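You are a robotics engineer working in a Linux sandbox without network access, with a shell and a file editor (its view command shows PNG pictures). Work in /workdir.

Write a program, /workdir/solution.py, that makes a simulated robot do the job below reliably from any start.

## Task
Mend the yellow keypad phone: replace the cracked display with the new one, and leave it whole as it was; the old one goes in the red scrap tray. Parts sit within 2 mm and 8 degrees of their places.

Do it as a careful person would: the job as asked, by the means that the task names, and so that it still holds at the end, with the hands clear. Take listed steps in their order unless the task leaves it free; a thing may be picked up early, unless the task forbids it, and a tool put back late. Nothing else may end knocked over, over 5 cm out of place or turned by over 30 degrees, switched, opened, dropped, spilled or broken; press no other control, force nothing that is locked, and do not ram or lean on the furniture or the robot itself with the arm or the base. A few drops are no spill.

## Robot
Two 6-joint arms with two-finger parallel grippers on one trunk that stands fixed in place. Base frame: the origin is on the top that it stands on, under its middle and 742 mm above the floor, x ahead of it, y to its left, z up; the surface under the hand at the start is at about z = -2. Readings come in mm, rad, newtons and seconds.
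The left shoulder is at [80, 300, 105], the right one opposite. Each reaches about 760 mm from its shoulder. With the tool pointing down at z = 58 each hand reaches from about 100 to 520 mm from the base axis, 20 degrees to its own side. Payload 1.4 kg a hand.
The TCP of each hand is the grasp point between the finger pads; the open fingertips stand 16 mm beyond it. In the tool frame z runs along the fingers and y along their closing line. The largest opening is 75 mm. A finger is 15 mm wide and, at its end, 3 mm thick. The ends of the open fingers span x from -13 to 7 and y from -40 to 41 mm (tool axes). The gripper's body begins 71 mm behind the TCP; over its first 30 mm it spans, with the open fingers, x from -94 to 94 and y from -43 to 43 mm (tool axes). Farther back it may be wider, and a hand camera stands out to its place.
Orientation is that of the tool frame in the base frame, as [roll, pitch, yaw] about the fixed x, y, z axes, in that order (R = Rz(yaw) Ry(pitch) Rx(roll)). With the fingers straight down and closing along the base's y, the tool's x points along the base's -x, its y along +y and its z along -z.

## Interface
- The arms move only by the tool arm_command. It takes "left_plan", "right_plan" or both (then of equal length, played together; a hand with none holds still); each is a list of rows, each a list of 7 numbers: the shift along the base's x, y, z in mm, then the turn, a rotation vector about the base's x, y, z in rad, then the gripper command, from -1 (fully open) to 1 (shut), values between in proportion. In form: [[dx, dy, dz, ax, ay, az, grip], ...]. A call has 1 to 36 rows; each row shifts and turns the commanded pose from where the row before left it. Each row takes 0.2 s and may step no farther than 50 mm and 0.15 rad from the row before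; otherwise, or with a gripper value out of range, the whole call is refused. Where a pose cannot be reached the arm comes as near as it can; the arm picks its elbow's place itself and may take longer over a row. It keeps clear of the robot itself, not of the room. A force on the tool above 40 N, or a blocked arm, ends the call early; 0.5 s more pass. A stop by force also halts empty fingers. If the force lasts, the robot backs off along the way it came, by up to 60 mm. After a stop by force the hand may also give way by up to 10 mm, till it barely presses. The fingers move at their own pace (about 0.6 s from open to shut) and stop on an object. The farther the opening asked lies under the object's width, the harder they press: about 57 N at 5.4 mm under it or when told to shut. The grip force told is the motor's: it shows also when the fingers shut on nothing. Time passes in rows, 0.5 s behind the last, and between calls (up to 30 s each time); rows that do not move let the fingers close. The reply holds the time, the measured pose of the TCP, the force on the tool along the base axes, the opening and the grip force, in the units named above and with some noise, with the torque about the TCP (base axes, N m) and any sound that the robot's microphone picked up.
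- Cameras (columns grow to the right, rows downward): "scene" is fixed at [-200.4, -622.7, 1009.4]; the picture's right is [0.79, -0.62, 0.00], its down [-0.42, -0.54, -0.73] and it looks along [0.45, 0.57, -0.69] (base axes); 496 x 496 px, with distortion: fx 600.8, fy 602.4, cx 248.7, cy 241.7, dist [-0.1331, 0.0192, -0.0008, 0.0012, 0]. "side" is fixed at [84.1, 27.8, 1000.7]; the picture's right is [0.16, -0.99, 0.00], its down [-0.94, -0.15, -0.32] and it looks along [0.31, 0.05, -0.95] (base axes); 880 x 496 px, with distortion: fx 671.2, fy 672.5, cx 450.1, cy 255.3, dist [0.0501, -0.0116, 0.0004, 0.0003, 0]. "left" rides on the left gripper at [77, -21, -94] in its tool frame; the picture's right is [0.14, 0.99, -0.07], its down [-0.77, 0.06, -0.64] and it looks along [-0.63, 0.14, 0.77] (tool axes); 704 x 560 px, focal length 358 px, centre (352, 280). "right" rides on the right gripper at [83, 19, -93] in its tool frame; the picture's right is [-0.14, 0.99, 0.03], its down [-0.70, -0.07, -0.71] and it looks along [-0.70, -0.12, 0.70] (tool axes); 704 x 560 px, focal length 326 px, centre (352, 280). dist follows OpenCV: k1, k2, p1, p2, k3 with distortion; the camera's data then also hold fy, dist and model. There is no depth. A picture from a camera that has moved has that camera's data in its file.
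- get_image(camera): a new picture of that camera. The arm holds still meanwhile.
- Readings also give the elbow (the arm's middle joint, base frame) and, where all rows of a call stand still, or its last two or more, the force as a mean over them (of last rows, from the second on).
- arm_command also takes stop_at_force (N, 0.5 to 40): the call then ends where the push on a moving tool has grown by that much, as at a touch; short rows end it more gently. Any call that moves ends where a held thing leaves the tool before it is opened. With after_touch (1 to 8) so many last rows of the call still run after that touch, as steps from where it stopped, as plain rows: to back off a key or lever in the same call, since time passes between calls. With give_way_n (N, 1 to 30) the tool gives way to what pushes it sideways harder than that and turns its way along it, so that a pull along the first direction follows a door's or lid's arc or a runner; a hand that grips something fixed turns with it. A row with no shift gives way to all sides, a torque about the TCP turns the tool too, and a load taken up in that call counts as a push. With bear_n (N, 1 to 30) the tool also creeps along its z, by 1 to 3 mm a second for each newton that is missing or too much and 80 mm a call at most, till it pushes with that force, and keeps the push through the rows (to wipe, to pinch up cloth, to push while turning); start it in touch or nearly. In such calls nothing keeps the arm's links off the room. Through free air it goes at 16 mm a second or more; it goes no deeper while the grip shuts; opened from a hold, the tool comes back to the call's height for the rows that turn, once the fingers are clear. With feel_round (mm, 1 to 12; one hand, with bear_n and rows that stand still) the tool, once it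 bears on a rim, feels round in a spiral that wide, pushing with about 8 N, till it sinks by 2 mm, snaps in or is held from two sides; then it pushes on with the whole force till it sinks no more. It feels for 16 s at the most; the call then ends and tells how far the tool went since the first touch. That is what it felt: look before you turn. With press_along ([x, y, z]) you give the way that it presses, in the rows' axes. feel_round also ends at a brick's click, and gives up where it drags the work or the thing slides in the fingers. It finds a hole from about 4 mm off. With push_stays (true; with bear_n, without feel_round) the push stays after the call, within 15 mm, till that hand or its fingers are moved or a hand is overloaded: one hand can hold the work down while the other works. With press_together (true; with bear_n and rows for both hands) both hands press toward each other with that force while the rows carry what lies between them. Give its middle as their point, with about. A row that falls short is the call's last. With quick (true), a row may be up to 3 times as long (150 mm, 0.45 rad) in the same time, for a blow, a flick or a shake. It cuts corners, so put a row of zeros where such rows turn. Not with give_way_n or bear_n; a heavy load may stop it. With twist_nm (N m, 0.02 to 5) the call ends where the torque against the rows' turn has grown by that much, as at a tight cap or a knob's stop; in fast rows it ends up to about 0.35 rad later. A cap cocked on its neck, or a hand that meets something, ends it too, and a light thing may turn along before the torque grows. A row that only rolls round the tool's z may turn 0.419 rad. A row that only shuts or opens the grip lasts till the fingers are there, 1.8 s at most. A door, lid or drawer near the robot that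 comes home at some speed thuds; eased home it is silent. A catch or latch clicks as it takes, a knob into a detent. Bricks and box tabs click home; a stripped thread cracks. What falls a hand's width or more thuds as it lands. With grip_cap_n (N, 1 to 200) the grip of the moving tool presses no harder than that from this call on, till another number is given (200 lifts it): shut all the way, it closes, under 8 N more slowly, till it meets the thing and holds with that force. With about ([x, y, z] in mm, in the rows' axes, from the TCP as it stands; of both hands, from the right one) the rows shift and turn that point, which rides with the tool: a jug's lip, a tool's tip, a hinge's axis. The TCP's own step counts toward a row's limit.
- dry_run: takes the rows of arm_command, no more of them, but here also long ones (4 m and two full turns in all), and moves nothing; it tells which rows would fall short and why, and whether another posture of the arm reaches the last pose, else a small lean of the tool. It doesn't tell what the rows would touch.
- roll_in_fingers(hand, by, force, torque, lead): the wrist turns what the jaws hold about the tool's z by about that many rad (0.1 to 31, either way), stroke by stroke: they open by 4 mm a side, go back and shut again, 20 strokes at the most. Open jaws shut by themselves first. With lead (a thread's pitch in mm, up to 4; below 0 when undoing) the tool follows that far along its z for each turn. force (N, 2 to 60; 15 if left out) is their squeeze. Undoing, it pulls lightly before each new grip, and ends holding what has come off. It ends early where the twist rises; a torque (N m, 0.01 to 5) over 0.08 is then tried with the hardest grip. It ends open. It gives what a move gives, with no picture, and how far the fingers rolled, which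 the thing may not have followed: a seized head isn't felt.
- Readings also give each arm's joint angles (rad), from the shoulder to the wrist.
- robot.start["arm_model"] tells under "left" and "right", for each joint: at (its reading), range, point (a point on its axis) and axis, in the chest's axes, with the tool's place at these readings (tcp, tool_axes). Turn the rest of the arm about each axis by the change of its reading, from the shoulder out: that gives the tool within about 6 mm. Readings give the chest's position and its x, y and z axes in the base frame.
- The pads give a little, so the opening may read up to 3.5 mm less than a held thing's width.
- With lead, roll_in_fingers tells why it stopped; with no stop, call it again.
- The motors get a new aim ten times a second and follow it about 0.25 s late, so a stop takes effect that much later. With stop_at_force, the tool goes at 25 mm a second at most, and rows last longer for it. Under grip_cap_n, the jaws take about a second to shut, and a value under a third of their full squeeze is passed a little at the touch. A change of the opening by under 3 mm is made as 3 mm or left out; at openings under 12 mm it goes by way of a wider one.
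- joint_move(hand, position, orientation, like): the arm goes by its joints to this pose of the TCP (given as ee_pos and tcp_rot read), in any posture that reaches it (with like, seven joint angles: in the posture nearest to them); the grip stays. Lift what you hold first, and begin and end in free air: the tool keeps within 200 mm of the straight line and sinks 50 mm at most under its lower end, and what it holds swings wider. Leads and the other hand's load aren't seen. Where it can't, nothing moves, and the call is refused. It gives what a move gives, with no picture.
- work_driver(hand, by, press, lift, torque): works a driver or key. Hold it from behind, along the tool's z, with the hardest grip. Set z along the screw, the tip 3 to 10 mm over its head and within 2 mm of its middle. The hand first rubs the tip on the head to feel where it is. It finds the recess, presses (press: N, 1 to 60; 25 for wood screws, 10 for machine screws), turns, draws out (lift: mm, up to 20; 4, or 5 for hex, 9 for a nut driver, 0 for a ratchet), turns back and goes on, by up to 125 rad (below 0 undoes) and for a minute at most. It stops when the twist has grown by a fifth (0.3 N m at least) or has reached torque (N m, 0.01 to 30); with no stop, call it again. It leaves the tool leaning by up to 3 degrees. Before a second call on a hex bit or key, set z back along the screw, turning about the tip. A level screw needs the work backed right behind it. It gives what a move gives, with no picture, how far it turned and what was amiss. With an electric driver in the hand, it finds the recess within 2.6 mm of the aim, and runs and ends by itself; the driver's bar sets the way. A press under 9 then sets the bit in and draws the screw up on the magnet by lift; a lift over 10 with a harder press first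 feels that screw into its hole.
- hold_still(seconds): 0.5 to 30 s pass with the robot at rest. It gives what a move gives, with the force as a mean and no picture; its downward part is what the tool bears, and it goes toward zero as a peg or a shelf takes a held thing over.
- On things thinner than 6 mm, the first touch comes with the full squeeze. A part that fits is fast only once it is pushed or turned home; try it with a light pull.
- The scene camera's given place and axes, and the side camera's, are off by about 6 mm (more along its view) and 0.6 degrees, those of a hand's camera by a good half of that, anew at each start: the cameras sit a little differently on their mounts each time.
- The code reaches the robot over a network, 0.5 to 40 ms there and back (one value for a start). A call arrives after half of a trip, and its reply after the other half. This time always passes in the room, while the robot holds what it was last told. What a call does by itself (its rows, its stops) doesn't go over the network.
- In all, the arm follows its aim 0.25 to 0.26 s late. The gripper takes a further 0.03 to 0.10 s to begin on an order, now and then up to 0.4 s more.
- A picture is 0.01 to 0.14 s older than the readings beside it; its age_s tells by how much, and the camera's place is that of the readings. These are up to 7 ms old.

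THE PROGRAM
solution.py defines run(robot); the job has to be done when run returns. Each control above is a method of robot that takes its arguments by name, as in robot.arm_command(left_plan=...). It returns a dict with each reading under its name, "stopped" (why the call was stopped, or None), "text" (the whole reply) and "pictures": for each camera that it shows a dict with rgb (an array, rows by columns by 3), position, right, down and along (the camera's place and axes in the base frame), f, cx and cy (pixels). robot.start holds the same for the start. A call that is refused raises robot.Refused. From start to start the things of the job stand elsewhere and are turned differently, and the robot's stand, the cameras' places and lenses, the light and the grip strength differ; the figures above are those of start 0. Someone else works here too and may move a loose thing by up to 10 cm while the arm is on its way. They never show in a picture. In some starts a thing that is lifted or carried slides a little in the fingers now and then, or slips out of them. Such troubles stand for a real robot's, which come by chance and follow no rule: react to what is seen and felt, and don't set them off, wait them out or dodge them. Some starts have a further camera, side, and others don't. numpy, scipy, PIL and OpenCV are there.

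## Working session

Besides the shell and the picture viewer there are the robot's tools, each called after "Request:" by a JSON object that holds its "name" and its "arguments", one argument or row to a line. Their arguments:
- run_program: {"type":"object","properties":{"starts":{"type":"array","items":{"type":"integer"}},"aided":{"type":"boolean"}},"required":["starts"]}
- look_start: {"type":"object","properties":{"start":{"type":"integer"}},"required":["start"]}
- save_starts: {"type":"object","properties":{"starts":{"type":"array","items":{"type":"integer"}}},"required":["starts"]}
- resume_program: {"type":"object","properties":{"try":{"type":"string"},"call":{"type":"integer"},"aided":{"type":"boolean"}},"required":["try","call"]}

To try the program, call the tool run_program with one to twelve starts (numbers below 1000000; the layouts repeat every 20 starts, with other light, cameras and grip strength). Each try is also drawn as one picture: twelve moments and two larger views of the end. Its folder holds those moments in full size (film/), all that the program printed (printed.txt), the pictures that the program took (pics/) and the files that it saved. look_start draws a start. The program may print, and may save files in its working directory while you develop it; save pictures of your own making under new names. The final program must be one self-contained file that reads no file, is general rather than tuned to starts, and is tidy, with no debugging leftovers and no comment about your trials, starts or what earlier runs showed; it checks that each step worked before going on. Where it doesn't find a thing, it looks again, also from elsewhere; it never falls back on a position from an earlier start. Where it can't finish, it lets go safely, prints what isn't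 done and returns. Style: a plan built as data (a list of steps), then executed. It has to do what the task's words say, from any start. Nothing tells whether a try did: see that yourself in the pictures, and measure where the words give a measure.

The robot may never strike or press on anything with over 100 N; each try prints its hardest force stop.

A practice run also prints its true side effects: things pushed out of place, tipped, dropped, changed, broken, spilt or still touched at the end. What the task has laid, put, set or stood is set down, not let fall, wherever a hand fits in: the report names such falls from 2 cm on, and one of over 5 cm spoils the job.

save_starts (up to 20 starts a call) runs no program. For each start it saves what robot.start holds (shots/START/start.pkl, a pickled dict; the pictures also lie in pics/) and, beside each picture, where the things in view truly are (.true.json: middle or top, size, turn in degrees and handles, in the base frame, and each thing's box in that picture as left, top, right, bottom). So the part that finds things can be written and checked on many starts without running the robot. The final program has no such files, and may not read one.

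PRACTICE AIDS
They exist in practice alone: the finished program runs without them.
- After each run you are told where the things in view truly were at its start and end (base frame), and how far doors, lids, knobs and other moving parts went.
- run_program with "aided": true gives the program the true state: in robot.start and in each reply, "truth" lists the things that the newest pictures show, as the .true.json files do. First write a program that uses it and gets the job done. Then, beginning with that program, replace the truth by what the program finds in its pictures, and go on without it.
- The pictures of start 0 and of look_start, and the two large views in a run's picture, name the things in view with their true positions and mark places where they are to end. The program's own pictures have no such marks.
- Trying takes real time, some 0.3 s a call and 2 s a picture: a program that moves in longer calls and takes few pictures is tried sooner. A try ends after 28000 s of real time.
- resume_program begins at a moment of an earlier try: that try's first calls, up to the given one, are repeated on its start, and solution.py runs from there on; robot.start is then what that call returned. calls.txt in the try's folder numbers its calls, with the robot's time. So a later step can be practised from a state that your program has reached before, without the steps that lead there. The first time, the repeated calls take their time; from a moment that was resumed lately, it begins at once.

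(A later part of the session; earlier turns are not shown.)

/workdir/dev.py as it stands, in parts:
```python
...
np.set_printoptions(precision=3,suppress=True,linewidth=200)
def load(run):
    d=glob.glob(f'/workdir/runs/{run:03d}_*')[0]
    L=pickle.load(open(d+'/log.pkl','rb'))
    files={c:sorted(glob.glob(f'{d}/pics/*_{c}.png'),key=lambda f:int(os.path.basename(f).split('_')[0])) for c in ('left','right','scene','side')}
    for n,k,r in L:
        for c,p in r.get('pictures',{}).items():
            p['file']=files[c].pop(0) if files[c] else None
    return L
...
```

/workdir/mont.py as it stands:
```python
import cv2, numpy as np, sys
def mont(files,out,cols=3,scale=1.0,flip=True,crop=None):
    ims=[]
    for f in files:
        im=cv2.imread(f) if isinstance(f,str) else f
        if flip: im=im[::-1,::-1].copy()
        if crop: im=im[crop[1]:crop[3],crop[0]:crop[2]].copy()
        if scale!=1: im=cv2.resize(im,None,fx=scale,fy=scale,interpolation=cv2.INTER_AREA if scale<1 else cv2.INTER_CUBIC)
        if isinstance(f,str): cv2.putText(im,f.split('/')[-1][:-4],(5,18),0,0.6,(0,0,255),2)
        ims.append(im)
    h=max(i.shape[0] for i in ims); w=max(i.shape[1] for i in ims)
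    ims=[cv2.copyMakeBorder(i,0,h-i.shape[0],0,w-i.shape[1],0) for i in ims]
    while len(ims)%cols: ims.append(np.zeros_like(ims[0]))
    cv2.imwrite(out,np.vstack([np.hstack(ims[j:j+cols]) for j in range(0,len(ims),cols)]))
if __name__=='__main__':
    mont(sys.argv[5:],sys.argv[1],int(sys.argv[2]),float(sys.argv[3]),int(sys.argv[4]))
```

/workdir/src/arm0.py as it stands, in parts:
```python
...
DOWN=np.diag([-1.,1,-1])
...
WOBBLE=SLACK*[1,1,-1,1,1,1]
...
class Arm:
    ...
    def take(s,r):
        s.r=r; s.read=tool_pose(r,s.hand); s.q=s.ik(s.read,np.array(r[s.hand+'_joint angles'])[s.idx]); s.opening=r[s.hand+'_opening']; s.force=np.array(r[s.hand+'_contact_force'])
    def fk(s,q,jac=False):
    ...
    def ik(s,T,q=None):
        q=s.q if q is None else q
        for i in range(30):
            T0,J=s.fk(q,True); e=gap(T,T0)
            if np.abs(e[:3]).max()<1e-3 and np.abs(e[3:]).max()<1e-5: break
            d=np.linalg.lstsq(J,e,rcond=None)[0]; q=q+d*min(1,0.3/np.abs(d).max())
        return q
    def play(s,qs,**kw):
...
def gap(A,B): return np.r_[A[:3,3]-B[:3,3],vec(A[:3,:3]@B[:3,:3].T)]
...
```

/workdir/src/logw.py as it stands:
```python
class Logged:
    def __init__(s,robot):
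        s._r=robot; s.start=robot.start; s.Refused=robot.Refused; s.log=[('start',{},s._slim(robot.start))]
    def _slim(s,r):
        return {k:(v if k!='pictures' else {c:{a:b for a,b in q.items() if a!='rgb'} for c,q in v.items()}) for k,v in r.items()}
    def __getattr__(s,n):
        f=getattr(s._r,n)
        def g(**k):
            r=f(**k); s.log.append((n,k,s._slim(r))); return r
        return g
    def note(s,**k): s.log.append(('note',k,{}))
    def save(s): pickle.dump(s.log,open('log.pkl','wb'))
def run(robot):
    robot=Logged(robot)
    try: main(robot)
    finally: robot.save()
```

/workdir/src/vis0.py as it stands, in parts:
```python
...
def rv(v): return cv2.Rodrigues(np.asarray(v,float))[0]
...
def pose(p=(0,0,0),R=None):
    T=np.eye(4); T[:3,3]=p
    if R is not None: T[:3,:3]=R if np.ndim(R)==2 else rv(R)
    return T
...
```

Request:
{"name": "run_program", "arguments": {
  "starts": [0,1,3,4,6,8,9,12,14,15],
  "aided": true
}}

```text
start 0: the program ran to its end; ended at 136 s after 72 calls; force stops 0; side effects: none; picture: runs/023_start0/film.png
truly, at the start (base frame, mm): new display middle [440.0, 91.0, 11.0], turned -90.0 degrees; keypad phone front middle [360.0, 244.0, 27.0], turned -86.0 degrees; yellow phone cover middle [360.0, 244.0, 31.0], turned -86.0 degrees; red scrap tray top [424.0, 398.0, 2.0], turned -93.0 degrees; small main board middle [445.0, -197.0, 11.0], turned -86.0 degrees; small phone frame middle [333.0, -206.0, 11.0], turned -86.0 degrees; red scrap tray middle [424.0, 398.0, 9.0], turned -93.0 degrees; rear camera middle [503.0, -211.0, 12.0], turned -86.0 degrees; blue parts mat middle [391.0, -150.0, 4.0], turned -86.0 degrees; phone earpiece middle [500.0, -165.0, 11.0], turned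 -86.0 degrees; sim reader middle [380.0, -128.0, 11.0], turned -86.0 degrees; large shield middle [441.0, -126.0, 11.0], turned -86.0 degrees; vibration motor middle [328.0, -132.0, 11.0], turned -86.0 degrees; front camera middle [497.0, -119.0, 11.0], turned -86.0 degrees; leaflet middle [638.0, 277.0, 128.0], turned -85.0 degrees; memory card reader middle [377.0, -82.0, 11.0], turned -86.0 degrees
truly, at the end (base frame, mm): new display middle [440.0, 91.0, 11.0], turned -90.0 degrees; keypad phone front middle [360.0, 244.0, 27.0], turned -86.0 degrees; yellow phone cover middle [360.0, 244.0, 31.0], turned -86.0 degrees; red scrap tray top [424.0, 398.0, 2.0], turned -93.0 degrees; grey parts mat middle [352.0, 59.0, 4.0], turned -90.0 degrees; small main board middle [445.0, -197.0, 11.0], turned -86.0 degrees; small phone frame middle [333.0, -206.0, 11.0], turned -86.0 degrees; small shield middle [438.0, -76.0, 11.0], turned -86.0 degrees; rear camera middle [503.0, -211.0, 12.0], turned -86.0 degrees; headphone jack middle [494.0, -74.0, 12.0], turned -86.0 degrees; memory card reader middle [377.0, -82.0, 11.0], turned -86.0 degrees; blue parts mat middle [391.0, -150.0, 4.0], turned -86.0 degrees; phone earpiece middle [500.0, -165.0, 11.0], turned -86.0 degrees; sim reader middle [380.0, -128.0, 11.0], turned -86.0 degrees; large shield middle [441.0, -126.0, 11.0], turned -86.0 degrees; vibration motor middle [328.0, -132.0, 11.0], turned -86.0 degrees

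start 1: the program ran to its end; ended at 138 s after 72 calls; force stops 0; side effects: none; picture: runs/023_start1/film.png
truly, at the start (base frame, mm): new display middle [338.0, -2.0, 11.0], turned -84.0 degrees; keypad phone front middle [314.0, 113.0, 26.0], turned -95.0 degrees; yellow phone cover middle [314.0, 113.0, 30.0], turned -95.0 degrees; red scrap tray top [433.0, 250.0, 2.0], turned -82.0 degrees; phone earpiece middle [387.0, -313.0, 11.0], turned -95.0 degrees; front camera middle [391.0, -266.0, 11.0], turned -95.0 degrees; red scrap tray middle [433.0, 250.0, 8.0], turned -82.0 degrees; rear camera middle [382.0, -359.0, 11.0], turned -95.0 degrees; headphone jack middle [395.0, -222.0, 11.0], turned -95.0 degrees; large shield middle [335.0, -265.0, 10.0], turned -95.0 degrees; small main board middle [328.0, -336.0, 10.0], turned -95.0 degrees; small shield middle [340.0, -215.0, 10.0], turned -95.0 degrees; blue parts mat middle [282.0, -280.0, 3.0], turned -95.0 degrees; memory card reader middle [279.0, -211.0, 11.0], turned -95.0 degrees; leaflet middle [547.0, -491.0, 130.0], turned -95.0 degrees; leaflet middle [603.0, 137.0, 130.0], turned -95.0 degrees
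truly, at the end (base frame, mm): new display middle [338.0, -2.0, 11.0], turned -84.0 degrees; keypad phone front middle [314.0, 113.0, 26.0], turned -95.0 degrees; yellow phone cover middle [314.0, 113.0, 30.0], turned -95.0 degrees; red scrap tray top [433.0, 250.0, 2.0], turned -82.0 degrees; grey parts mat middle [239.0, -41.0, 3.0], turned -84.0 degrees; phone earpiece middle [387.0, -313.0, 11.0], turned -95.0 degrees; front camera middle [391.0, -266.0, 11.0], turned -95.0 degrees; rear camera middle [382.0, -359.0, 11.0], turned -95.0 degrees; headphone jack middle [395.0, -222.0, 11.0], turned -95.0 degrees; large shield middle [335.0, -265.0, 10.0], turned -95.0 degrees; small main board middle [328.0, -336.0, 10.0], turned -95.0 degrees; small shield middle [340.0, -215.0, 10.0], turned -95.0 degrees; blue parts mat middle [282.0, -280.0, 3.0], turned -95.0 degrees; memory card reader middle [279.0, -211.0, 11.0], turned -95.0 degrees; leaflet middle [547.0, -491.0, 130.0], turned -95.0 degrees; charging port board middle [180.0, -210.0, 11.0], turned -95.0 degrees

start 3: the program ran to its end; ended at 137 s after 72 calls; force stops 0; side effects: none; picture: runs/023_start3/film.png
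truly, at the start (base frame, mm): new display middle [428.0, -78.0, 13.0], turned -105.0 degrees; yellow phone cover middle [383.0, 86.0, 34.0], turned -96.0 degrees; red scrap tray top [488.0, 190.0, 4.0], turned 78.0 degrees; large shield middle [403.0, -291.0, 12.0], turned -96.0 degrees; small shield middle [408.0, -238.0, 12.0], turned -96.0 degrees; front camera middle [459.0, -293.0, 13.0], turned -96.0 degrees; sim reader middle [342.0, -283.0, 13.0], turned -96.0 degrees; phone earpiece middle [454.0, -342.0, 13.0], turned -96.0 degrees; small main board middle [395.0, -366.0, 12.0], turned -96.0 degrees; blue parts mat middle [349.0, -307.0, 5.0], turned -96.0 degrees; headphone jack middle [464.0, -246.0, 13.0], turned -96.0 degrees; memory card reader middle [347.0, -234.0, 13.0], turned -96.0 degrees; rear camera middle [450.0, -390.0, 13.0], turned -96.0 degrees; vibration motor middle [290.0, -278.0, 13.0], turned -96.0 degrees; small phone frame middle [282.0, -357.0, 13.0], turned -96.0 degrees; red scrap tray middle [488.0, 190.0, 11.0], turned 78.0 degrees
truly, at the end (base frame, mm): new display middle [426.0, -82.0, 13.0], turned -111.0 degrees; yellow phone cover middle [383.0, 86.0, 34.0], turned -96.0 degrees; red scrap tray top [488.0, 190.0, 4.0], turned 78.0 degrees; grey parts mat middle [334.0, -82.0, 5.0], turned -105.0 degrees; large shield middle [403.0, -291.0, 12.0], turned -96.0 degrees; small shield middle [408.0, -238.0, 12.0], turned -96.0 degrees; front camera middle [459.0, -293.0, 13.0], turned -96.0 degrees; sim reader middle [342.0, -283.0, 13.0], turned -96.0 degrees; phone earpiece middle [454.0, -342.0, 13.0], turned -96.0 degrees; small main board middle [395.0, -366.0, 12.0], turned -96.0 degrees; blue parts mat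 middle [349.0, -307.0, 5.0], turned -96.0 degrees; headphone jack middle [464.0, -246.0, 13.0], turned -96.0 degrees; memory card reader middle [347.0, -234.0, 13.0], turned -96.0 degrees; rear camera middle [450.0, -390.0, 13.0], turned -96.0 degrees; vibration motor middle [290.0, -278.0, 13.0], turned -96.0 degrees; small phone frame middle [282.0, -357.0, 13.0], turned -96.0 degrees

start 4: the program ran to its end; ended at 139 s after 72 calls; force stops 0; side effects: none; picture: runs/023_start4/film.png
truly, at the start (base frame, mm): new display middle [439.0, 1.0, 6.0], turned -102.0 degrees; keypad phone front middle [339.0, 134.0, 21.0], turned -93.0 degrees; yellow phone cover middle [339.0, 134.0, 25.0], turned -93.0 degrees; red scrap tray top [410.0, 295.0, -4.0], turned -95.0 degrees; red scrap tray middle [410.0, 295.0, 3.0], turned -95.0 degrees; small main board middle [379.0, -316.0, 4.0], turned -93.0 degrees; phone earpiece middle [439.0, -289.0, 4.0], turned -93.0 degrees; large shield middle [382.0, -242.0, 4.0], turned -93.0 degrees; rear camera middle [437.0, -338.0, 5.0], turned -93.0 degrees; front camera middle [441.0, -240.0, 4.0], turned -93.0 degrees; blue parts mat middle [327.0, -261.0, -3.0], turned -93.0 degrees; sim reader middle [318.0, -237.0, 4.0], turned -93.0 degrees; small shield middle [384.0, -189.0, 4.0], turned -93.0 degrees; headphone jack middle [443.0, -194.0, 4.0], turned -93.0 degrees; memory card reader middle [320.0, -188.0, 4.0], turned -93.0 degrees; small phone frame middle [261.0, -313.0, 4.0], turned -93.0 degrees
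truly, at the end (base frame, mm): new display middle [439.0, 1.0, 6.0], turned -102.0 degrees; keypad phone front middle [339.0, 134.0, 21.0], turned -93.0 degrees; yellow phone cover middle [339.0, 134.0, 25.0], turned -93.0 degrees; grey parts mat middle [337.0, -10.0, -2.0], turned -102.0 degrees; small main board middle [379.0, -316.0, 4.0], turned -93.0 degrees; phone earpiece middle [439.0, -289.0, 4.0], turned -93.0 degrees; large shield middle [382.0, -242.0, 4.0], turned -93.0 degrees; rear camera middle [437.0, -338.0, 5.0], turned -93.0 degrees; front camera middle [441.0, -240.0, 4.0], turned -93.0 degrees; blue parts mat middle [327.0, -261.0, -3.0], turned -93.0 degrees; sim reader middle [318.0, -237.0, 4.0], turned -93.0 degrees; small shield middle [384.0, -189.0, 4.0], turned -93.0 degrees; headphone jack middle [443.0, -194.0, 4.0], turned -93.0 degrees; memory card reader middle [320.0, -188.0, 4.0], turned -93.0 degrees; small phone frame middle [261.0, -313.0, 4.0], turned -93.0 degrees; vibration motor middle [264.0, -235.0, 4.0], turned -93.0 degrees

start 6: the program ran to its end; ended at 138 s after 72 calls; force stops 0; side effects: none; picture: runs/023_start6/film.png
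truly, at the start (base frame, mm): new display middle [341.0, 32.0, 9.0], turned -82.0 degrees; keypad phone front middle [228.0, 170.0, 25.0], turned -76.0 degrees; yellow phone cover middle [228.0, 170.0, 30.0], turned -76.0 degrees; red scrap tray top [297.0, 329.0, -1.0], turned -81.0 degrees; red scrap tray middle [297.0, 329.0, 5.0], turned -81.0 degrees; small main board middle [390.0, -250.0, 8.0], turned -76.0 degrees; rear camera middle [451.0, -254.0, 9.0], turned -76.0 degrees; phone earpiece middle [440.0, -208.0, 8.0], turned -76.0 degrees; large shield middle [373.0, -181.0, 8.0], turned -76.0 degrees; blue parts mat middle [326.0, -213.0, 1.0], turned -76.0 degrees; small phone frame middle [277.0, -279.0, 9.0], turned -76.0 degrees; leaflet middle [477.0, 281.0, 123.0], turned -79.0 degrees; front camera middle [429.0, -163.0, 9.0], turned -76.0 degrees; sim reader middle [311.0, -193.0, 8.0], turned -76.0 degrees; vibration motor middle [259.0, -206.0, 8.0], turned -76.0 degrees; small shield middle [361.0, -131.0, 8.0], turned -76.0 degrees
truly, at the end (base frame, mm): new display middle [341.0, 32.0, 9.0], turned -82.0 degrees; keypad phone front middle [228.0, 170.0, 25.0], turned -76.0 degrees; yellow phone cover middle [228.0, 170.0, 30.0], turned -76.0 degrees; red scrap tray top [297.0, 329.0, -1.0], turned -81.0 degrees; small main board middle [390.0, -250.0, 8.0], turned -76.0 degrees; grey parts mat middle [247.0, -13.0, 1.0], turned -82.0 degrees; rear camera middle [451.0, -254.0, 9.0], turned -76.0 degrees; phone earpiece middle [440.0, -208.0, 8.0], turned -76.0 degrees; large shield middle [373.0, -181.0, 8.0], turned -76.0 degrees; blue parts mat middle [326.0, -213.0, 1.0], turned -76.0 degrees; small phone frame middle [277.0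, -279.0, 9.0], turned -76.0 degrees; front camera middle [429.0, -163.0, 9.0], turned -76.0 degrees; sim reader middle [311.0, -193.0, 8.0], turned -76.0 degrees; small shield middle [361.0, -131.0, 8.0], turned -76.0 degrees; headphone jack middle [418.0, -119.0, 8.0], turned -76.0 degrees; memory card reader middle [300.0, -148.0, 8.0], turned -76.0 degrees

start 8: the program ran to its end; ended at 139 s after 72 calls; force stops 0; side effects: none; picture: runs/023_start8/film.png
truly, at the start (base frame, mm): new display middle [352.0, 80.0, 4.0], turned -83.0 degrees; keypad phone front middle [236.0, 191.0, 17.0], turned -76.0 degrees; yellow phone cover middle [236.0, 191.0, 21.0], turned -76.0 degrees; red scrap tray top [287.0, 374.0, -5.0], turned -72.0 degrees; leaflet middle [484.0, 299.0, 118.0], turned -78.0 degrees; small main board middle [405.0, -224.0, 3.0], turned -76.0 degrees; rear camera middle [471.0, -226.0, 4.0], turned -76.0 degrees; small phone frame middle [281.0, -257.0, 3.0], turned -76.0 degrees; phone earpiece middle [461.0, -182.0, 3.0], turned -76.0 degrees; blue parts mat middle [336.0, -191.0, -4.0], turned -76.0 degrees; large shield middle [389.0, -158.0, 3.0], turned -76.0 degrees; sim reader middle [321.0, -173.0, 3.0], turned -76.0 degrees; front camera middle [450.0, -139.0, 3.0], turned -76.0 degrees; small shield middle [377.0, -111.0, 3.0], turned -76.0 degrees; memory card reader middle [310.0, -130.0, 3.0], turned -76.0 degrees; red scrap tray middle [287.0, 374.0, 1.0], turned -72.0 degrees
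truly, at the end (base frame, mm): new display middle [352.0, 80.0, 4.0], turned -83.0 degrees; keypad phone front middle [236.0, 191.0, 17.0], turned -76.0 degrees; yellow phone cover middle [236.0, 191.0, 21.0], turned -76.0 degrees; red scrap tray top [287.0, 374.0, -5.0], turned -72.0 degrees; grey parts mat middle [267.0, 42.0, -4.0], turned -83.0 degrees; small main board middle [405.0, -224.0, 3.0], turned -76.0 degrees; rear camera middle [471.0, -226.0, 4.0], turned -76.0 degrees; small phone frame middle [281.0, -257.0, 3.0], turned -76.0 degrees; phone earpiece middle [461.0, -182.0, 3.0], turned -76.0 degrees; blue parts mat middle [336.0, -191.0, -4.0], turned -76.0 degrees; large shield middle [389.0, -158.0, 3.0], turned -76.0 degrees; sim reader middle [321.0, -173.0, 3.0], turned -76.0 degrees; small shield middle [377.0, -111.0, 3.0], turned -76.0 degrees; front camera middle [450.0, -139.0, 3.0], turned -76.0 degrees; headphone jack middle [440.0, -98.0, 4.0], turned -76.0 degrees; memory card reader middle [310.0, -130.0, 3.0], turned -76.0 degrees

start 9: the program ran to its end; ended at 140 s after 72 calls; force stops 0; side effects: none; picture: runs/023_start9/film.png
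truly, at the start (base frame, mm): new display middle [341.0, 113.0, 10.0], turned -79.0 degrees; yellow phone cover middle [227.0, 232.0, 31.0], turned -76.0 degrees; red scrap tray top [275.0, 414.0, 1.0], turned -74.0 degrees; leaflet middle [503.0, 254.0, 123.0], turned -78.0 degrees; small main board middle [393.0, -188.0, 10.0], turned -76.0 degrees; rear camera middle [451.0, -193.0, 11.0], turned -76.0 degrees; small phone frame middle [285.0, -218.0, 10.0], turned -76.0 degrees; phone earpiece middle [439.0, -146.0, 10.0], turned -76.0 degrees; blue parts mat middle [330.0, -149.0, 3.0], turned -76.0 degrees; large shield middle [374.0, -116.0, 10.0], turned -76.0 degrees; sim reader middle [315.0, -129.0, 10.0], turned -76.0 degrees; front camera middle [427.0, -98.0, 10.0], turned -76.0 degrees; vibration motor middle [266.0, -142.0, 10.0], turned -76.0 degrees; grey parts mat middle [254.0, 66.0, 3.0], turned -79.0 degrees; leaflet middle [649.0, -288.0, 123.0], turned -75.0 degrees; red scrap tray middle [275.0, 414.0, 8.0], turned -74.0 degrees
truly, at the end (base frame, mm): new display middle [341.0, 113.0, 10.0], turned -79.0 degrees; keypad phone front middle [227.0, 232.0, 27.0], turned -76.0 degrees; yellow phone cover middle [227.0, 232.0, 31.0], turned -76.0 degrees; red scrap tray top [275.0, 414.0, 1.0], turned -74.0 degrees; grey parts mat middle [254.0, 66.0, 3.0], turned -79.0 degrees; small main board middle [393.0, -188.0, 10.0], turned -76.0 degrees; rear camera middle [451.0, -193.0, 11.0], turned -76.0 degrees; small phone frame middle [285.0, -218.0, 10.0], turned -76.0 degrees; small shield middle [361.0, -65.0, 10.0], turned -76.0 degrees; headphone jack middle [415.0, -53.0, 10.0], turned -76.0 degrees; phone earpiece middle [439.0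, -146.0, 10.0], turned -76.0 degrees; blue parts mat middle [330.0, -149.0, 3.0], turned -76.0 degrees; memory card reader middle [303.0, -82.0, 10.0], turned -76.0 degrees; leaflet middle [503.0, 254.0, 123.0], turned -78.0 degrees; large shield middle [374.0, -116.0, 10.0], turned -76.0 degrees; sim reader middle [315.0, -129.0, 10.0], turned -76.0 degrees

start 12: the program ran to its end; ended at 138 s after 72 calls; force stops 0; side effects: none; picture: runs/023_start12/film.png
truly, at the start (base frame, mm): new display middle [448.0, -46.0, 3.0], turned -90.0 degrees; keypad phone front middle [381.0, 110.0, 19.0], turned -95.0 degrees; yellow phone cover middle [381.0, 110.0, 23.0], turned -95.0 degrees; red scrap tray top [489.0, 235.0, -5.0], turned -100.0 degrees; large shield middle [413.0, -268.0, 3.0], turned -95.0 degrees; small main board middle [408.0, -340.0, 3.0], turned -95.0 degrees; sim reader middle [345.0, -260.0, 3.0], turned -95.0 degrees; blue parts mat middle [354.0, -284.0, -4.0], turned -95.0 degrees; phone earpiece middle [473.0, -316.0, 3.0], turned -95.0 degrees; small shield middle [418.0, -217.0, 3.0], turned -95.0 degrees; front camera middle [477.0, -269.0, 3.0], turned -95.0 degrees; memory card reader middle [349.0, -213.0, 3.0], turned -95.0 degrees; rear camera middle [469.0, -363.0, 4.0], turned -95.0 degrees; headphone jack middle [481.0, -224.0, 4.0], turned -95.0 degrees; red scrap tray middle [489.0, 235.0, 1.0], turned -100.0 degrees; vibration motor middle [287.0, -256.0, 3.0], turned -95.0 degrees
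truly, at the end (base frame, mm): new display middle [448.0, -47.0, 3.0], turned -90.0 degrees; keypad phone front middle [381.0, 110.0, 19.0], turned -95.0 degrees; yellow phone cover middle [381.0, 110.0, 23.0], turned -95.0 degrees; red scrap tray top [489.0, 235.0, -5.0], turned -100.0 degrees; grey parts mat middle [350.0, -76.0, -4.0], turned -90.0 degrees; large shield middle [413.0, -268.0, 3.0], turned -95.0 degrees; small main board middle [408.0, -340.0, 3.0], turned -95.0 degrees; sim reader middle [345.0, -260.0, 3.0], turned -95.0 degrees; blue parts mat middle [354.0, -284.0, -4.0], turned -95.0 degrees; phone earpiece middle [473.0, -316.0, 3.0], turned -95.0 degrees; small shield middle [418.0, -217.0, 3.0], turned -95.0 degrees; front camera middle [477.0, -269.0, 3.0], turned -95.0 degrees; memory card reader middle [349.0, -213.0, 3.0], turned -95.0 degrees; rear camera middle [469.0, -363.0, 4.0], turned -95.0 degrees; headphone jack middle [481.0, -224.0, 4.0], turned -95.0 degrees; vibration motor middle [287.0, -256.0, 3.0], turned -95.0 degrees

start 14: the program ran to its end; ended at 138 s after 72 calls; force stops 0; side effects: none; picture: runs/023_start14/film.png
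truly, at the start (base frame, mm): new display middle [423.0, -89.0, 11.0], turned -95.0 degrees; keypad phone front middle [375.0, 73.0, 25.0], turned -96.0 degrees; yellow phone cover middle [375.0, 73.0, 29.0], turned -96.0 degrees; red scrap tray top [490.0, 190.0, 1.0], turned -108.0 degrees; large shield middle [395.0, -306.0, 10.0], turned -96.0 degrees; small shield middle [401.0, -255.0, 10.0], turned -96.0 degrees; front camera middle [458.0, -309.0, 11.0], turned -96.0 degrees; headphone jack middle [463.0, -264.0, 11.0], turned -96.0 degrees; sim reader middle [328.0, -296.0, 10.0], turned -96.0 degrees; memory card reader middle [333.0, -249.0, 10.0], turned -96.0 degrees; phone earpiece middle [453.0, -356.0, 11.0], turned -96.0 degrees; small main board middle [388.0, -377.0, 10.0], turned -96.0 degrees; blue parts mat middle [336.0, -320.0, 3.0], turned -96.0 degrees; rear camera middle [448.0, -403.0, 11.0], turned -96.0 degrees; vibration motor middle [271.0, -290.0, 11.0], turned -96.0 degrees; red scrap tray middle [490.0, 190.0, 8.0], turned -108.0 degrees
truly, at the end (base frame, mm): new display middle [423.0, -89.0, 11.0], turned -95.0 degrees; keypad phone front middle [375.0, 73.0, 25.0], turned -96.0 degrees; yellow phone cover middle [375.0, 73.0, 29.0], turned -96.0 degrees; red scrap tray top [490.0, 190.0, 1.0], turned -108.0 degrees; grey parts mat middle [328.0, -111.0, 3.0], turned -95.0 degrees; large shield middle [395.0, -306.0, 10.0], turned -96.0 degrees; small shield middle [401.0, -255.0, 10.0], turned -96.0 degrees; front camera middle [458.0, -309.0, 11.0], turned -96.0 degrees; headphone jack middle [463.0, -264.0, 11.0], turned -96.0 degrees; sim reader middle [328.0, -296.0, 10.0], turned -96.0 degrees; memory card reader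 middle [333.0, -249.0, 10.0], turned -96.0 degrees; phone earpiece middle [453.0, -356.0, 11.0], turned -96.0 degrees; small main board middle [388.0, -377.0, 10.0], turned -96.0 degrees; blue parts mat middle [336.0, -320.0, 3.0], turned -96.0 degrees; rear camera middle [448.0, -403.0, 11.0], turned -96.0 degrees; vibration motor middle [271.0, -290.0, 11.0], turned -96.0 degrees

start 15: the program ran to its end; ended at 136 s after 72 calls; force stops 0; side effects: none; picture: runs/023_start15/film.png
truly, at the start (base frame, mm): new display middle [345.0, 62.0, 7.0], turned -100.0 degrees; keypad phone front middle [349.0, 185.0, 25.0], turned -84.0 degrees; yellow phone cover middle [349.0, 185.0, 30.0], turned -84.0 degrees; red scrap tray top [440.0, 342.0, -2.0], turned -91.0 degrees; red scrap tray middle [440.0, 342.0, 5.0], turned -91.0 degrees; small phone frame middle [334.0, -264.0, 7.0], turned -84.0 degrees; small main board middle [461.0, -248.0, 6.0], turned -84.0 degrees; blue parts mat middle [397.0, -207.0, 0.0], turned -84.0 degrees; sim reader middle [384.0, -188.0, 7.0], turned -84.0 degrees; vibration motor middle [326.0, -194.0, 7.0], turned -84.0 degrees; large shield middle [453.0, -182.0, 6.0], turned -84.0 degrees; rear camera middle [526.0, -258.0, 8.0], turned -84.0 degrees; phone earpiece middle [521.0, -215.0, 7.0], turned -84.0 degrees; memory card reader middle [380.0, -144.0, 7.0], turned -84.0 degrees; small shield middle [448.0, -134.0, 6.0], turned -84.0 degrees; front camera middle [516.0, -171.0, 7.0], turned -84.0 degrees
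truly, at the end (base frame, mm): new display middle [345.0, 62.0, 7.0], turned -100.0 degrees; keypad phone front middle [349.0, 185.0, 25.0], turned -84.0 degrees; yellow phone cover middle [349.0, 185.0, 30.0], turned -84.0 degrees; grey parts mat middle [242.0, 50.0, 0.0], turned -100.0 degrees; small phone frame middle [334.0, -264.0, 7.0], turned -84.0 degrees; small main board middle [461.0, -248.0, 6.0], turned -84.0 degrees; blue parts mat middle [397.0, -207.0, 0.0], turned -84.0 degrees; sim reader middle [384.0, -188.0, 7.0], turned -84.0 degrees; vibration motor middle [326.0, -194.0, 7.0], turned -84.0 degrees; large shield middle [453.0, -182.0, 6.0], turned -84.0 degrees; rear camera middle [526.0, -258.0, 8.0], turned -84.0 degrees; phone earpiece middle [521.0, -215.0, 7.0], turned -84.0 degrees; memory card reader middle [380.0, -144.0, 7.0], turned -84.0 degrees; small shield middle [448.0, -134.0, 6.0], turned -84.0 degrees; front camera middle [516.0, -171.0, 7.0], turned -84.0 degrees; charging port board middle [270.0, -164.0, 7.0], turned -84.0 degrees
```

```bash
cd /workdir; ls runs | tail -10
```

```text
023_start0
023_start1
023_start12
023_start14
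023_start15
023_start3
023_start4
023_start6
023_start8
023_start9
```

```bash
cd /workdir && python - <<'E'
s=open('dev.py').read()
s=s.replace("def load(run):\n    d=glob.glob(f'/workdir/runs/{run:03d}_*')[0]","def load(run,start='*'):\n    d=glob.glob(f'/workdir/runs/{run:03d}_start{start}')[0]")
s+="def starts(run): return sorted(int(d.split('start')[1]) for d in glob.glob(f'/workdir/runs/{run:03d}_start*'))\n"
open('dev.py','w').write(s)
E
cat > tmp/a.py <<'E'
from dev import *
exec(open('src/vis0.py').read()+open('src/mod0.py').read()+open('src/arm0.py').read())
np.set_printoptions(precision=1)
class R: pass
for s in starts(23):
    L=load(23,s); r=R(); r.start=L[0][2]; a=Arm(r,'left'); D={}
    for n,k,x in L:
        if 'left_ee_pos' in x: a.take(x)
        if n=='note' and 'q' in k: D.setdefault(k['tag']+str(k.get('A','')),[]).append(np.r_[(a.q-k['q'])*1000,gap(a.read,a.fk(k['q']))[:3]])
    D={k:np.array(v) for k,v in D.items()}
    print('start',s)
    for t,u in (('band','settle'),('band2','settle2')):
        b=D[t][:,:6]; print('  d',(b[3]-b[2])/2,'bias',(b[3]+b[2])/2,'| settle mean',D[u].mean(0),'sd',D[u].std(0)[6:])
    print('  cyc',np.linalg.norm(D['cycle1.5'][:,6:],axis=1),np.linalg.norm(D['cycle2'][:,6:],axis=1))
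E
python tmp/a.py; cat runs/023_start*/printed.txt | head
```

```text
start 0
  d [-19.3 -38.6  25.6 -28.  -33.8 -25.8] bias [-1.4 -2.9 14.  -7.5 -0.1 -1.1] | settle mean [-1.4  2.7  5.8 -2.   0.5 -1.8 -1.1  0.8 -2. ] sd [0.4 0.3 0.4]
  d [-18.4 -28.6  26.9 -28.6 -34.  -22.2] bias [ 1.   6.8 -2.3  2.9 -0.7 -1.8] | settle mean [ 1.9  7.1  1.1 -0.4  0.9  1.8 -0.9 -0.4 -3.2] sd [1.  0.4 1.2]
  cyc [4.  2.1 1.8 0.7 1.9 0.9] [6.6 1.3 1.3 1.4 1.4 1.4]
start 1
  d [-19.  -37.2  27.2 -26.6 -31.7 -21.1] bias [-1.4 -2.2  7.6 -0.9  3.4  0.5] | settle mean [-0.3  2.6  4.  -0.5  1.3 -0.5 -0.7  0.9 -1.7] sd [0.6 0.4 0.6]
  d [-21.4 -28.8  20.5 -20.2 -30.4 -21. ] bias [-0.3  5.2  2.6 -2.1  1.2 -2.4] | settle mean [-1.2  7.8  1.8  1.  -2.6 -1.4 -0.8  0.9 -3.3] sd [0.1 0.3 0.6]
  cyc [3.  0.9 0.7 0.8 1.3 0.2] [5.3 1.7 1.9 1.1 0.8 0.8]
start 3
  d [-21.3 -34.2  23.  -26.3 -36.7 -19.3] bias [ 0.2  1.4  4.6 -1.5  1.4  0.6] | settle mean [ 0.3  8.2  1.2 -1.5  1.8 -0.7 -0.   0.3 -3.3] sd [0.5 0.4 1.3]
  d [-22.7 -46.9  90.9 -48.4 -35.8 -16.3] bias [  5.2  42.5 -52.9  24.3   1.7   1.4] | settle mean [ 0.5 10.1  7.7 -0.5 -0.5 -1.  -1.6  1.2 -7.1] sd [1.8 1.2 4. ]
  cyc [3.6 2.5 2.  1.5 0.8 1.2] [5.8 0.5 1.4 1.6 1.2 1.3]
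start 4
  d [-19.7 -37.9  27.2 -24.8 -33.3 -24.2] bias [-1.5  2.9  3.1  0.4  0.5 -2. ] | settle mean [-1.2  2.6  8.9 -1.2 -0.1 -0.7 -1.8  1.4 -2.7] sd [0.6 0.1 0.3]
  d [-21.6 -33.5  32.9 -28.2 -33.7 -21.8] bias [-0.5 -5.4 16.3 -4.6  3.1 -1.4] | settle mean [-2.6 -2.5 25.4 -6.1  2.8 -2.3 -1.8  3.6 -4.9] sd [0.7 0.7 1. ]
  cyc [3.9 1.  1.9 0.9 0.9 0.9] [5.3 1.1 1.  0.9 0.4 1.5]
start 6
  d [-17.9 -43.3  24.1 -31.4 -32.5 -24.3] bias [ 2.1  0.5  5.4 -3.  -1.9  5.2] | settle mean [ 1.7  1.5  5.6 -2.6 -0.   2.8 -1.1  0.1 -1.6] sd [0.3 0.3 0.5]
  d [-17.7 -32.8  19.3 -23.5 -29.4 -19.8] bias [2.1 4.  2.3 0.9 3.3 2.5] | settle mean [-0.1 13.6  1.  -2.8 -0.4 -0.9 -0.4  0.3 -5.3] sd [0.3 0.8 1.2]
  cyc [2.  0.3 0.7 1.5 1.2 1.2] [1.6 2.6 1.2 1.3 2.3 3.4]
start 8
  d [-14.7 -44.1  25.6 -26.8 -36.2 -16.2] bias [ 1.3  4.1  2.6 -1.3  0.5  3.5] | settle mean [ 0.2  1.7  4.7 -1.5 -0.   0.6 -1.   0.4 -1.3] sd [0.3 0.3 0.7]
  d [-17.5 -34.   24.8 -27.3 -34.1 -18.4] bias [ 0.4 -5.8 12.4 -3.4 -1.5 -1.7] | settle mean [ 2.7  2.1  7.   1.5 -0.2  0.  -2.8  0.6 -2.1] sd [0.3 0.6 0.6]
  cyc [3.1 1.9 1.  1.8 1.2 0.5] [4.1 1.9 2.5 0.7 1.  3. ]
start 9
  d [-16.1 -45.1  26.3 -23.2 -31.4 -18.6] bias [3.5 0.9 1.5 0.4 3.1 4.4] | settle mean [ 1.2  5.7 -1.1  0.5  0.8  0.4  0.  -0.1 -0.7] sd [0.4 0.4 0.2]
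  d [-18.5 -38.   28.1 -23.5 -31.3 -20.5] bias [1.5 0.9 3.  2.7 0.9 0.5] | settle mean [ 2.1  5.2  2.3  3.5 -0.2 -1.4 -2.1  0.4 -2. ] sd [0.4 0.4 0.5]
  cyc [2.4 0.6 1.2 0.7 1.7 0.8] [2.8 0.5 0.3 0.9 0.7 0.7]
start 12
  d [-19.1 -33.5  29.  -26.8 -31.2 -23.1] bias [-0.6  2.4  3.6  0.6  1.6  2.2] | settle mean [-1.3  5.   8.8 -1.5 -1.9 -0.7 -1.7  1.1 -3.6] sd [0.3 0.3 0.9]
  d [-22.2 -27.2  25.7 -23.2 -30.6 -22.9] bias [ -0.8  -9.2  32.7 -14.1  -1.4  -1.5] | settle mean [ -0.1  -9.   32.  -13.7   0.4   0.6  -1.4   1.4  -3.6] sd [1.3 1.5 1.9]
  cyc [1.5 1.4 1.9 0.9 0.7 0.7] [3.1 1.9 1.5 1.  3.8 4. ]
start 14
  d [-16.8 -30.8  20.  -22.5 -34.7 -20.3] bias [ 0.8  0.  10.9 -2.8 -1.6 -0.4] | settle mean [-0.4  6.5  5.6 -1.7 -1.1  1.1 -1.   0.6 -3.6] sd [0.4 0.4 1.1]
  d [-23.6 -23.4  21.9 -25.2 -37.  -20.7] bias [  3.7 -36.4  84.3 -36.6  -0.3   0.3] | settle mean [  3.3 -13.9  63.2 -23.6   0.1   1.5  -4.    1.8  -9.1] sd [1.6 1.7 2.4]
  cyc [3.2 1.7 0.5 0.6 0.6 0.8] [5.2 0.8 0.9 0.5 1.8 0.7]
start 15
  d [-19.1 -38.3  25.6 -24.9 -36.8 -21.6] bias [ 0.5  2.5 -1.4  3.3  2.5  0.1] | settle mean [-0.1  4.9  1.5  1.2  0.9 -1.8 -0.8  0.5 -1.7] sd [1.1 0.4 0.6]
  d [-21.4 -33.8  24.5 -23.3 -37.3 -21.4] bias [3.1 4.6 0.5 1.4 3.7 1.4] | settle mean [-0.3  6.9  3.7  1.6 -0.2 -3.3 -1.5  1.3 -3.1] sd [0.5 0.6 0.2]
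  cyc [2.7 0.5 0.9 1.  1.1 1.6] [4.9 1.8 1.3 1.8 0.7 1.4]
```

```bash
cd /workdir && cat > src/ex7.py <<'E'
def main(robot):
    a=Arm(robot,'left')
    for r,p in ((320,0),(170,0),(240,0),(390,0),(440,.2),(520,.5)):
        T=pose((60+r*np.cos(.7),300-r*np.sin(.7),80),rv([0,-p,0])@DOWN); q0=a.ik(a.aim); q=a.ik(T)
        a.play(np.linspace(q0,q,10)[1:]); a.play([q+2*WOBBLE]*2)
        for A in (2.1,1.8,1.55,1.35,1.15,1.,.85):
            for sg in (-1,1):
                a.play([q+sg*A*WOBBLE]*2+[q]); robot.note(tag='pp',q=q,A=A,sg=sg,r=r)
E
cat src/vis0.py src/mod0.py src/arm0.py src/logw.py src/ex7.py > solution.py && python fake.py | cut -c1-300 | head
```

```text
0 112; 1 112; 2 112; 3 112; 4 112; 5 112; 6 112; 7 112; 8 112; 9 112; 10 112; 11 112; 12 112; 13 112; 14 112; 15 112; 16 112; 17 112; 18 112; 19 112; 
```

Request:
{"name": "run_program", "arguments": {
  "starts": [3,12,17],
  "aided": true
}}

```text
start 3: the program ran to its end; ended at 116 s after 96 calls; force stops 0; side effects: none; picture: runs/024_start3/film.png
truly, at the start (base frame, mm): new display middle [428.0, -78.0, 13.0], turned -105.0 degrees; yellow phone cover middle [383.0, 86.0, 34.0], turned -96.0 degrees; red scrap tray top [488.0, 190.0, 4.0], turned 78.0 degrees; large shield middle [403.0, -291.0, 12.0], turned -96.0 degrees; small shield middle [408.0, -238.0, 12.0], turned -96.0 degrees; front camera middle [459.0, -293.0, 13.0], turned -96.0 degrees; sim reader middle [342.0, -283.0, 13.0], turned -96.0 degrees; phone earpiece middle [454.0, -342.0, 13.0], turned -96.0 degrees; small main board middle [395.0, -366.0, 12.0], turned -96.0 degrees; blue parts mat middle [349.0, -307.0, 5.0], turned -96.0 degrees; headphone jack middle [464.0, -246.0,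 13.0], turned -96.0 degrees; memory card reader middle [347.0, -234.0, 13.0], turned -96.0 degrees; rear camera middle [450.0, -390.0, 13.0], turned -96.0 degrees; vibration motor middle [290.0, -278.0, 13.0], turned -96.0 degrees; small phone frame middle [282.0, -357.0, 13.0], turned -96.0 degrees; red scrap tray middle [488.0, 190.0, 11.0], turned 78.0 degrees
truly, at the end (base frame, mm): new display middle [428.0, -78.0, 13.0], turned -105.0 degrees; yellow phone cover middle [383.0, 86.0, 34.0], turned -96.0 degrees; red scrap tray top [488.0, 190.0, 4.0], turned 78.0 degrees; large shield middle [403.0, -291.0, 12.0], turned -96.0 degrees; small shield middle [408.0, -238.0, 12.0], turned -96.0 degrees; front camera middle [459.0, -293.0, 13.0], turned -96.0 degrees; sim reader middle [342.0, -283.0, 13.0], turned -96.0 degrees; phone earpiece middle [454.0, -342.0, 13.0], turned -96.0 degrees; small main board middle [395.0, -366.0, 12.0], turned -96.0 degrees; blue parts mat middle [349.0, -307.0, 5.0], turned -96.0 degrees; headphone jack middle [464.0, -246.0, 13.0], turned -96.0 degrees; memory card reader middle [347.0, -234.0, 13.0], turned -96.0 degrees; grey parts mat middle [334.0, -82.0, 5.0], turned -105.0 degrees; rear camera middle [450.0, -390.0, 13.0], turned -96.0 degrees; vibration motor middle [290.0, -278.0, 13.0], turned -96.0 degrees; small phone frame middle [282.0, -357.0, 13.0], turned -96.0 degrees

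start 12: the program ran to its end; ended at 118 s after 96 calls; force stops 0; side effects: none; picture: runs/024_start12/film.png
truly, at the start (base frame, mm): new display middle [448.0, -46.0, 3.0], turned -90.0 degrees; keypad phone front middle [381.0, 110.0, 19.0], turned -95.0 degrees; yellow phone cover middle [381.0, 110.0, 23.0], turned -95.0 degrees; red scrap tray top [489.0, 235.0, -5.0], turned -100.0 degrees; large shield middle [413.0, -268.0, 3.0], turned -95.0 degrees; small main board middle [408.0, -340.0, 3.0], turned -95.0 degrees; sim reader middle [345.0, -260.0, 3.0], turned -95.0 degrees; blue parts mat middle [354.0, -284.0, -4.0], turned -95.0 degrees; phone earpiece middle [473.0, -316.0, 3.0], turned -95.0 degrees; small shield middle [418.0, -217.0, 3.0], turned -95.0 degrees; front camera middle [477.0, -269.0, 3.0], turned -95.0 degrees; memory card reader middle [349.0, -213.0, 3.0], turned -95.0 degrees; rear camera middle [469.0, -363.0, 4.0], turned -95.0 degrees; headphone jack middle [481.0, -224.0, 4.0], turned -95.0 degrees; red scrap tray middle [489.0, 235.0, 1.0], turned -100.0 degrees; vibration motor middle [287.0, -256.0, 3.0], turned -95.0 degrees
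truly, at the end (base frame, mm): new display middle [448.0, -46.0, 3.0], turned -90.0 degrees; keypad phone front middle [381.0, 110.0, 19.0], turned -95.0 degrees; yellow phone cover middle [381.0, 110.0, 23.0], turned -95.0 degrees; red scrap tray top [489.0, 235.0, -5.0], turned -100.0 degrees; large shield middle [413.0, -268.0, 3.0], turned -95.0 degrees; small main board middle [408.0, -340.0, 3.0], turned -95.0 degrees; sim reader middle [345.0, -260.0, 3.0], turned -95.0 degrees; blue parts mat middle [354.0, -284.0, -4.0], turned -95.0 degrees; phone earpiece middle [473.0, -316.0, 3.0], turned -95.0 degrees; small shield middle [418.0, -217.0, 3.0], turned -95.0 degrees; front camera middle [477.0, -269.0, 3.0], turned -95.0 degrees; grey parts mat middle [350.0, -76.0, -4.0], turned -90.0 degrees; memory card reader middle [349.0, -213.0, 3.0], turned -95.0 degrees; rear camera middle [469.0, -363.0, 4.0], turned -95.0 degrees; headphone jack middle [481.0, -224.0, 4.0], turned -95.0 degrees; vibration motor middle [287.0, -256.0, 3.0], turned -95.0 degrees

start 17: the program ran to its end; ended at 113 s after 96 calls; force stops 0; side effects: none; picture: runs/024_start17/film.png
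truly, at the start (base frame, mm): new display middle [438.0, -34.0, 3.0], turned -98.0 degrees; keypad phone front middle [363.0, 116.0, 21.0], turned -98.0 degrees; yellow phone cover middle [363.0, 116.0, 26.0], turned -98.0 degrees; red scrap tray top [487.0, 233.0, -6.0], turned -90.0 degrees; large shield middle [374.0, -263.0, 3.0], turned -98.0 degrees; phone earpiece middle [430.0, -316.0, 4.0], turned -98.0 degrees; front camera middle [437.0, -267.0, 4.0], turned -98.0 degrees; small main board middle [364.0, -337.0, 3.0], turned -98.0 degrees; rear camera middle [424.0, -365.0, 4.0], turned -98.0 degrees; headphone jack middle [444.0, -221.0, 4.0], turned -98.0 degrees; small shield middle [381.0, -210.0, 3.0], turned -98.0 degrees; sim reader middle [306.0, -251.0, 3.0], turned -98.0 degrees; blue parts mat middle [314.0, -276.0, -4.0], turned -98.0 degrees; red scrap tray middle [487.0, 233.0, 1.0], turned -90.0 degrees; memory card reader middle [313.0, -203.0, 3.0], turned -98.0 degrees; vibration motor middle [249.0, -243.0, 4.0], turned -98.0 degrees
truly, at the end (base frame, mm): new display middle [438.0, -34.0, 3.0], turned -98.0 degrees; keypad phone front middle [363.0, 116.0, 21.0], turned -98.0 degrees; yellow phone cover middle [363.0, 116.0, 26.0], turned -98.0 degrees; red scrap tray top [487.0, 233.0, -6.0], turned -90.0 degrees; large shield middle [374.0, -263.0, 3.0], turned -98.0 degrees; phone earpiece middle [430.0, -316.0, 4.0], turned -98.0 degrees; front camera middle [437.0, -267.0, 4.0], turned -98.0 degrees; small main board middle [364.0, -337.0, 3.0], turned -98.0 degrees; rear camera middle [424.0, -365.0, 4.0], turned -98.0 degrees; headphone jack middle [444.0, -221.0, 4.0], turned -98.0 degrees; grey parts mat middle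 [336.0, -50.0, -5.0], turned -98.0 degrees; small shield middle [381.0, -210.0, 3.0], turned -98.0 degrees; sim reader middle [306.0, -251.0, 3.0], turned -98.0 degrees; blue parts mat middle [314.0, -276.0, -4.0], turned -98.0 degrees; memory card reader middle [313.0, -203.0, 3.0], turned -98.0 degrees; vibration motor middle [249.0, -243.0, 4.0], turned -98.0 degrees
```

```bash
cd /workdir && cat > tmp/a.py <<'E'
from dev import *
exec(open('src/vis0.py').read()+open('src/mod0.py').read()+open('src/arm0.py').read())
np.set_printoptions(precision=0)
class R: pass
for s in starts(24):
    L=load(24,s); r=R(); r.start=L[0][2]; a=Arm(r,'left'); D={}
    for n,k,x in L:
        if 'left_ee_pos' in x: a.take(x)
        if n=='note' and 'q' in k: D.setdefault(k['r'],[]).append((a.q-k['q'])*1000)
    print('start',s)
    for r in sorted(D):
        b=np.array(D[r]); pp=np.abs(b[1::2]-b[::2]).round().astype(int)
        print(r,' | '.join(' '.join(f'{v:2d}' for v in pp[:,j]) for j in range(6)))
E
python tmp/a.py
```

```text
start 3
170 17 15  3  5  2  3  3 | 35 32 28 29 19 24 12 | 32 27  7  3  1  1  0 | 12 11  3  2  0  0  1 | 31 27 19 11  8  2  2 | 15 15  5  2  1  0  2
240 14 15  7  4  4  1  1 | 44 35 30 21 13  2  2 | 33 12  6  4  1  2  1 | 14  6  3  4  1  3  2 | 29 27 17  9  5  1  2 | 12 10  2  1  2  1  1
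320 16 10  3  3  2  3  1 | 46 40 18  8  1  2  1 | 28 26  8  5  0  3  1 | 15 10  5  1  1  4  2 | 28 24 15 12  5  5  0 | 11 10  6  0  0  1  1
390 14 12  9  4  2  1  1 | 30 24  1  2  1  1  1 | 29 27  9  5  5  2  2 | 15 10  3  3  0  0  4 | 28 23 19 11  4  4  1 | 12  5  2  1  1  1  1
440 15 12  5  5  0  0  1 | 26 22  5  1  4  0  1 | 27 25 21  1  9  4  2 | 16 10  5  1  8  0  1 | 29 23 13 16  6  3  1 | 15  7  2  3  1  0  0
520 17 13  7  4  1  0  0 | 32  4  6  1  3  0  1 | 49 14 30  3 10  0  2 | 24  9 18  2  6  0  1 | 33 27 16 15  8  0  0 | 15  7  6  1  1  0  0
start 12
170  8 13  2  3  2  1  1 | 29 30 35 23 13 17  4 | 35 27 21 10  1  4  0 | 12  9  6  1  0  2  0 | 22 20 10  6  1  1  1 | 15 18  9  4  3  1  1
240 11  9  2  6  1  0  2 | 42 35 31 23 10  6  1 | 30 23 21 18  4  5  1 | 11  6  7  2  1  2  2 | 21 17  5  8  0  1  0 | 14 14  8  1  4  0  1
320 16  3  4  2  2  1  1 | 44 31 21  7  2  1  2 | 32 30 24 20  3  7  1 | 11  9  4  3  2  1  2 | 22 10  9  2  2  0  0 | 17  8  9  3  2  1  1
390 12  9  3  2  1  2  1 | 27 21  2  3  0  0  1 | 37 37  2 32  9  6  6 | 14 17  2  6  3  1  1 | 18 17  7  1  0  1  1 | 15 12  6  2  4  0  2
440 14 10  2  1  1  1  2 | 27 15  3  0  1  0  0 | 34 42 14 10  6  9  0 | 19 19  1  1  1  2  0 | 20 16  9  2  1  1  1 | 18 11  2  2  2  1  0
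520 16  9  3  1  2  1  0 | 20 11  0  1  0  1  0 | 37 42 18 23 13  2  1 | 22 19  0  6  0  1  1 | 23 16  7  1  0  0  0 | 15 12  2  1  0  1  0
start 17
170  9  2  2  2  1  3  1 | 33 36 31 33 19 13  8 | 32 26 14 12  0  0  1 | 10  6  2  3  0  1  2 | 22 16  9 10  2  2  2 | 15 10  6  6  1  1  1
240  7  2  4  1  2  1  3 | 41 39 29 17 12  0  0 | 30 18 14  3  3  0  0 |  8  4  0  1  3  0  0 | 21 17 13  7  2  0  1 | 12  2  8  1  2  1  1
320  8  6  1  2  4  2  4 | 44 34 16  5  2  0  0 | 24 25 12  7  9  0  1 |  9  8  1  1  2  1  0 | 21 18 10  6  7  1  1 | 11  9  6  4  4  0  1
390 13  8  2  1  2  2  2 | 30 13  1  0  1  1  0 | 29 17  8  5  2  1  0 |  8  3  1  0  2  1  1 | 24 19 12  5  2  1  1 | 16 13  7  1  1  1  1
440 11  3  3  0  0  1  1 | 30 20  1  1  0  1  1 | 40 34 12  9  1  2  1 | 19 15  2  3  0  1  2 | 23 15 12  6  2  1  1 | 17 10  5  0  0  0  0
520 14  6  0  1  1  1  0 | 19  1  1  4  2  0  1 | 38 20 12 21  3  0  4 | 19  7  5 11  3  1  2 | 33 20 12 12  3  1  1 | 16  8  5  6  1  0  1
```

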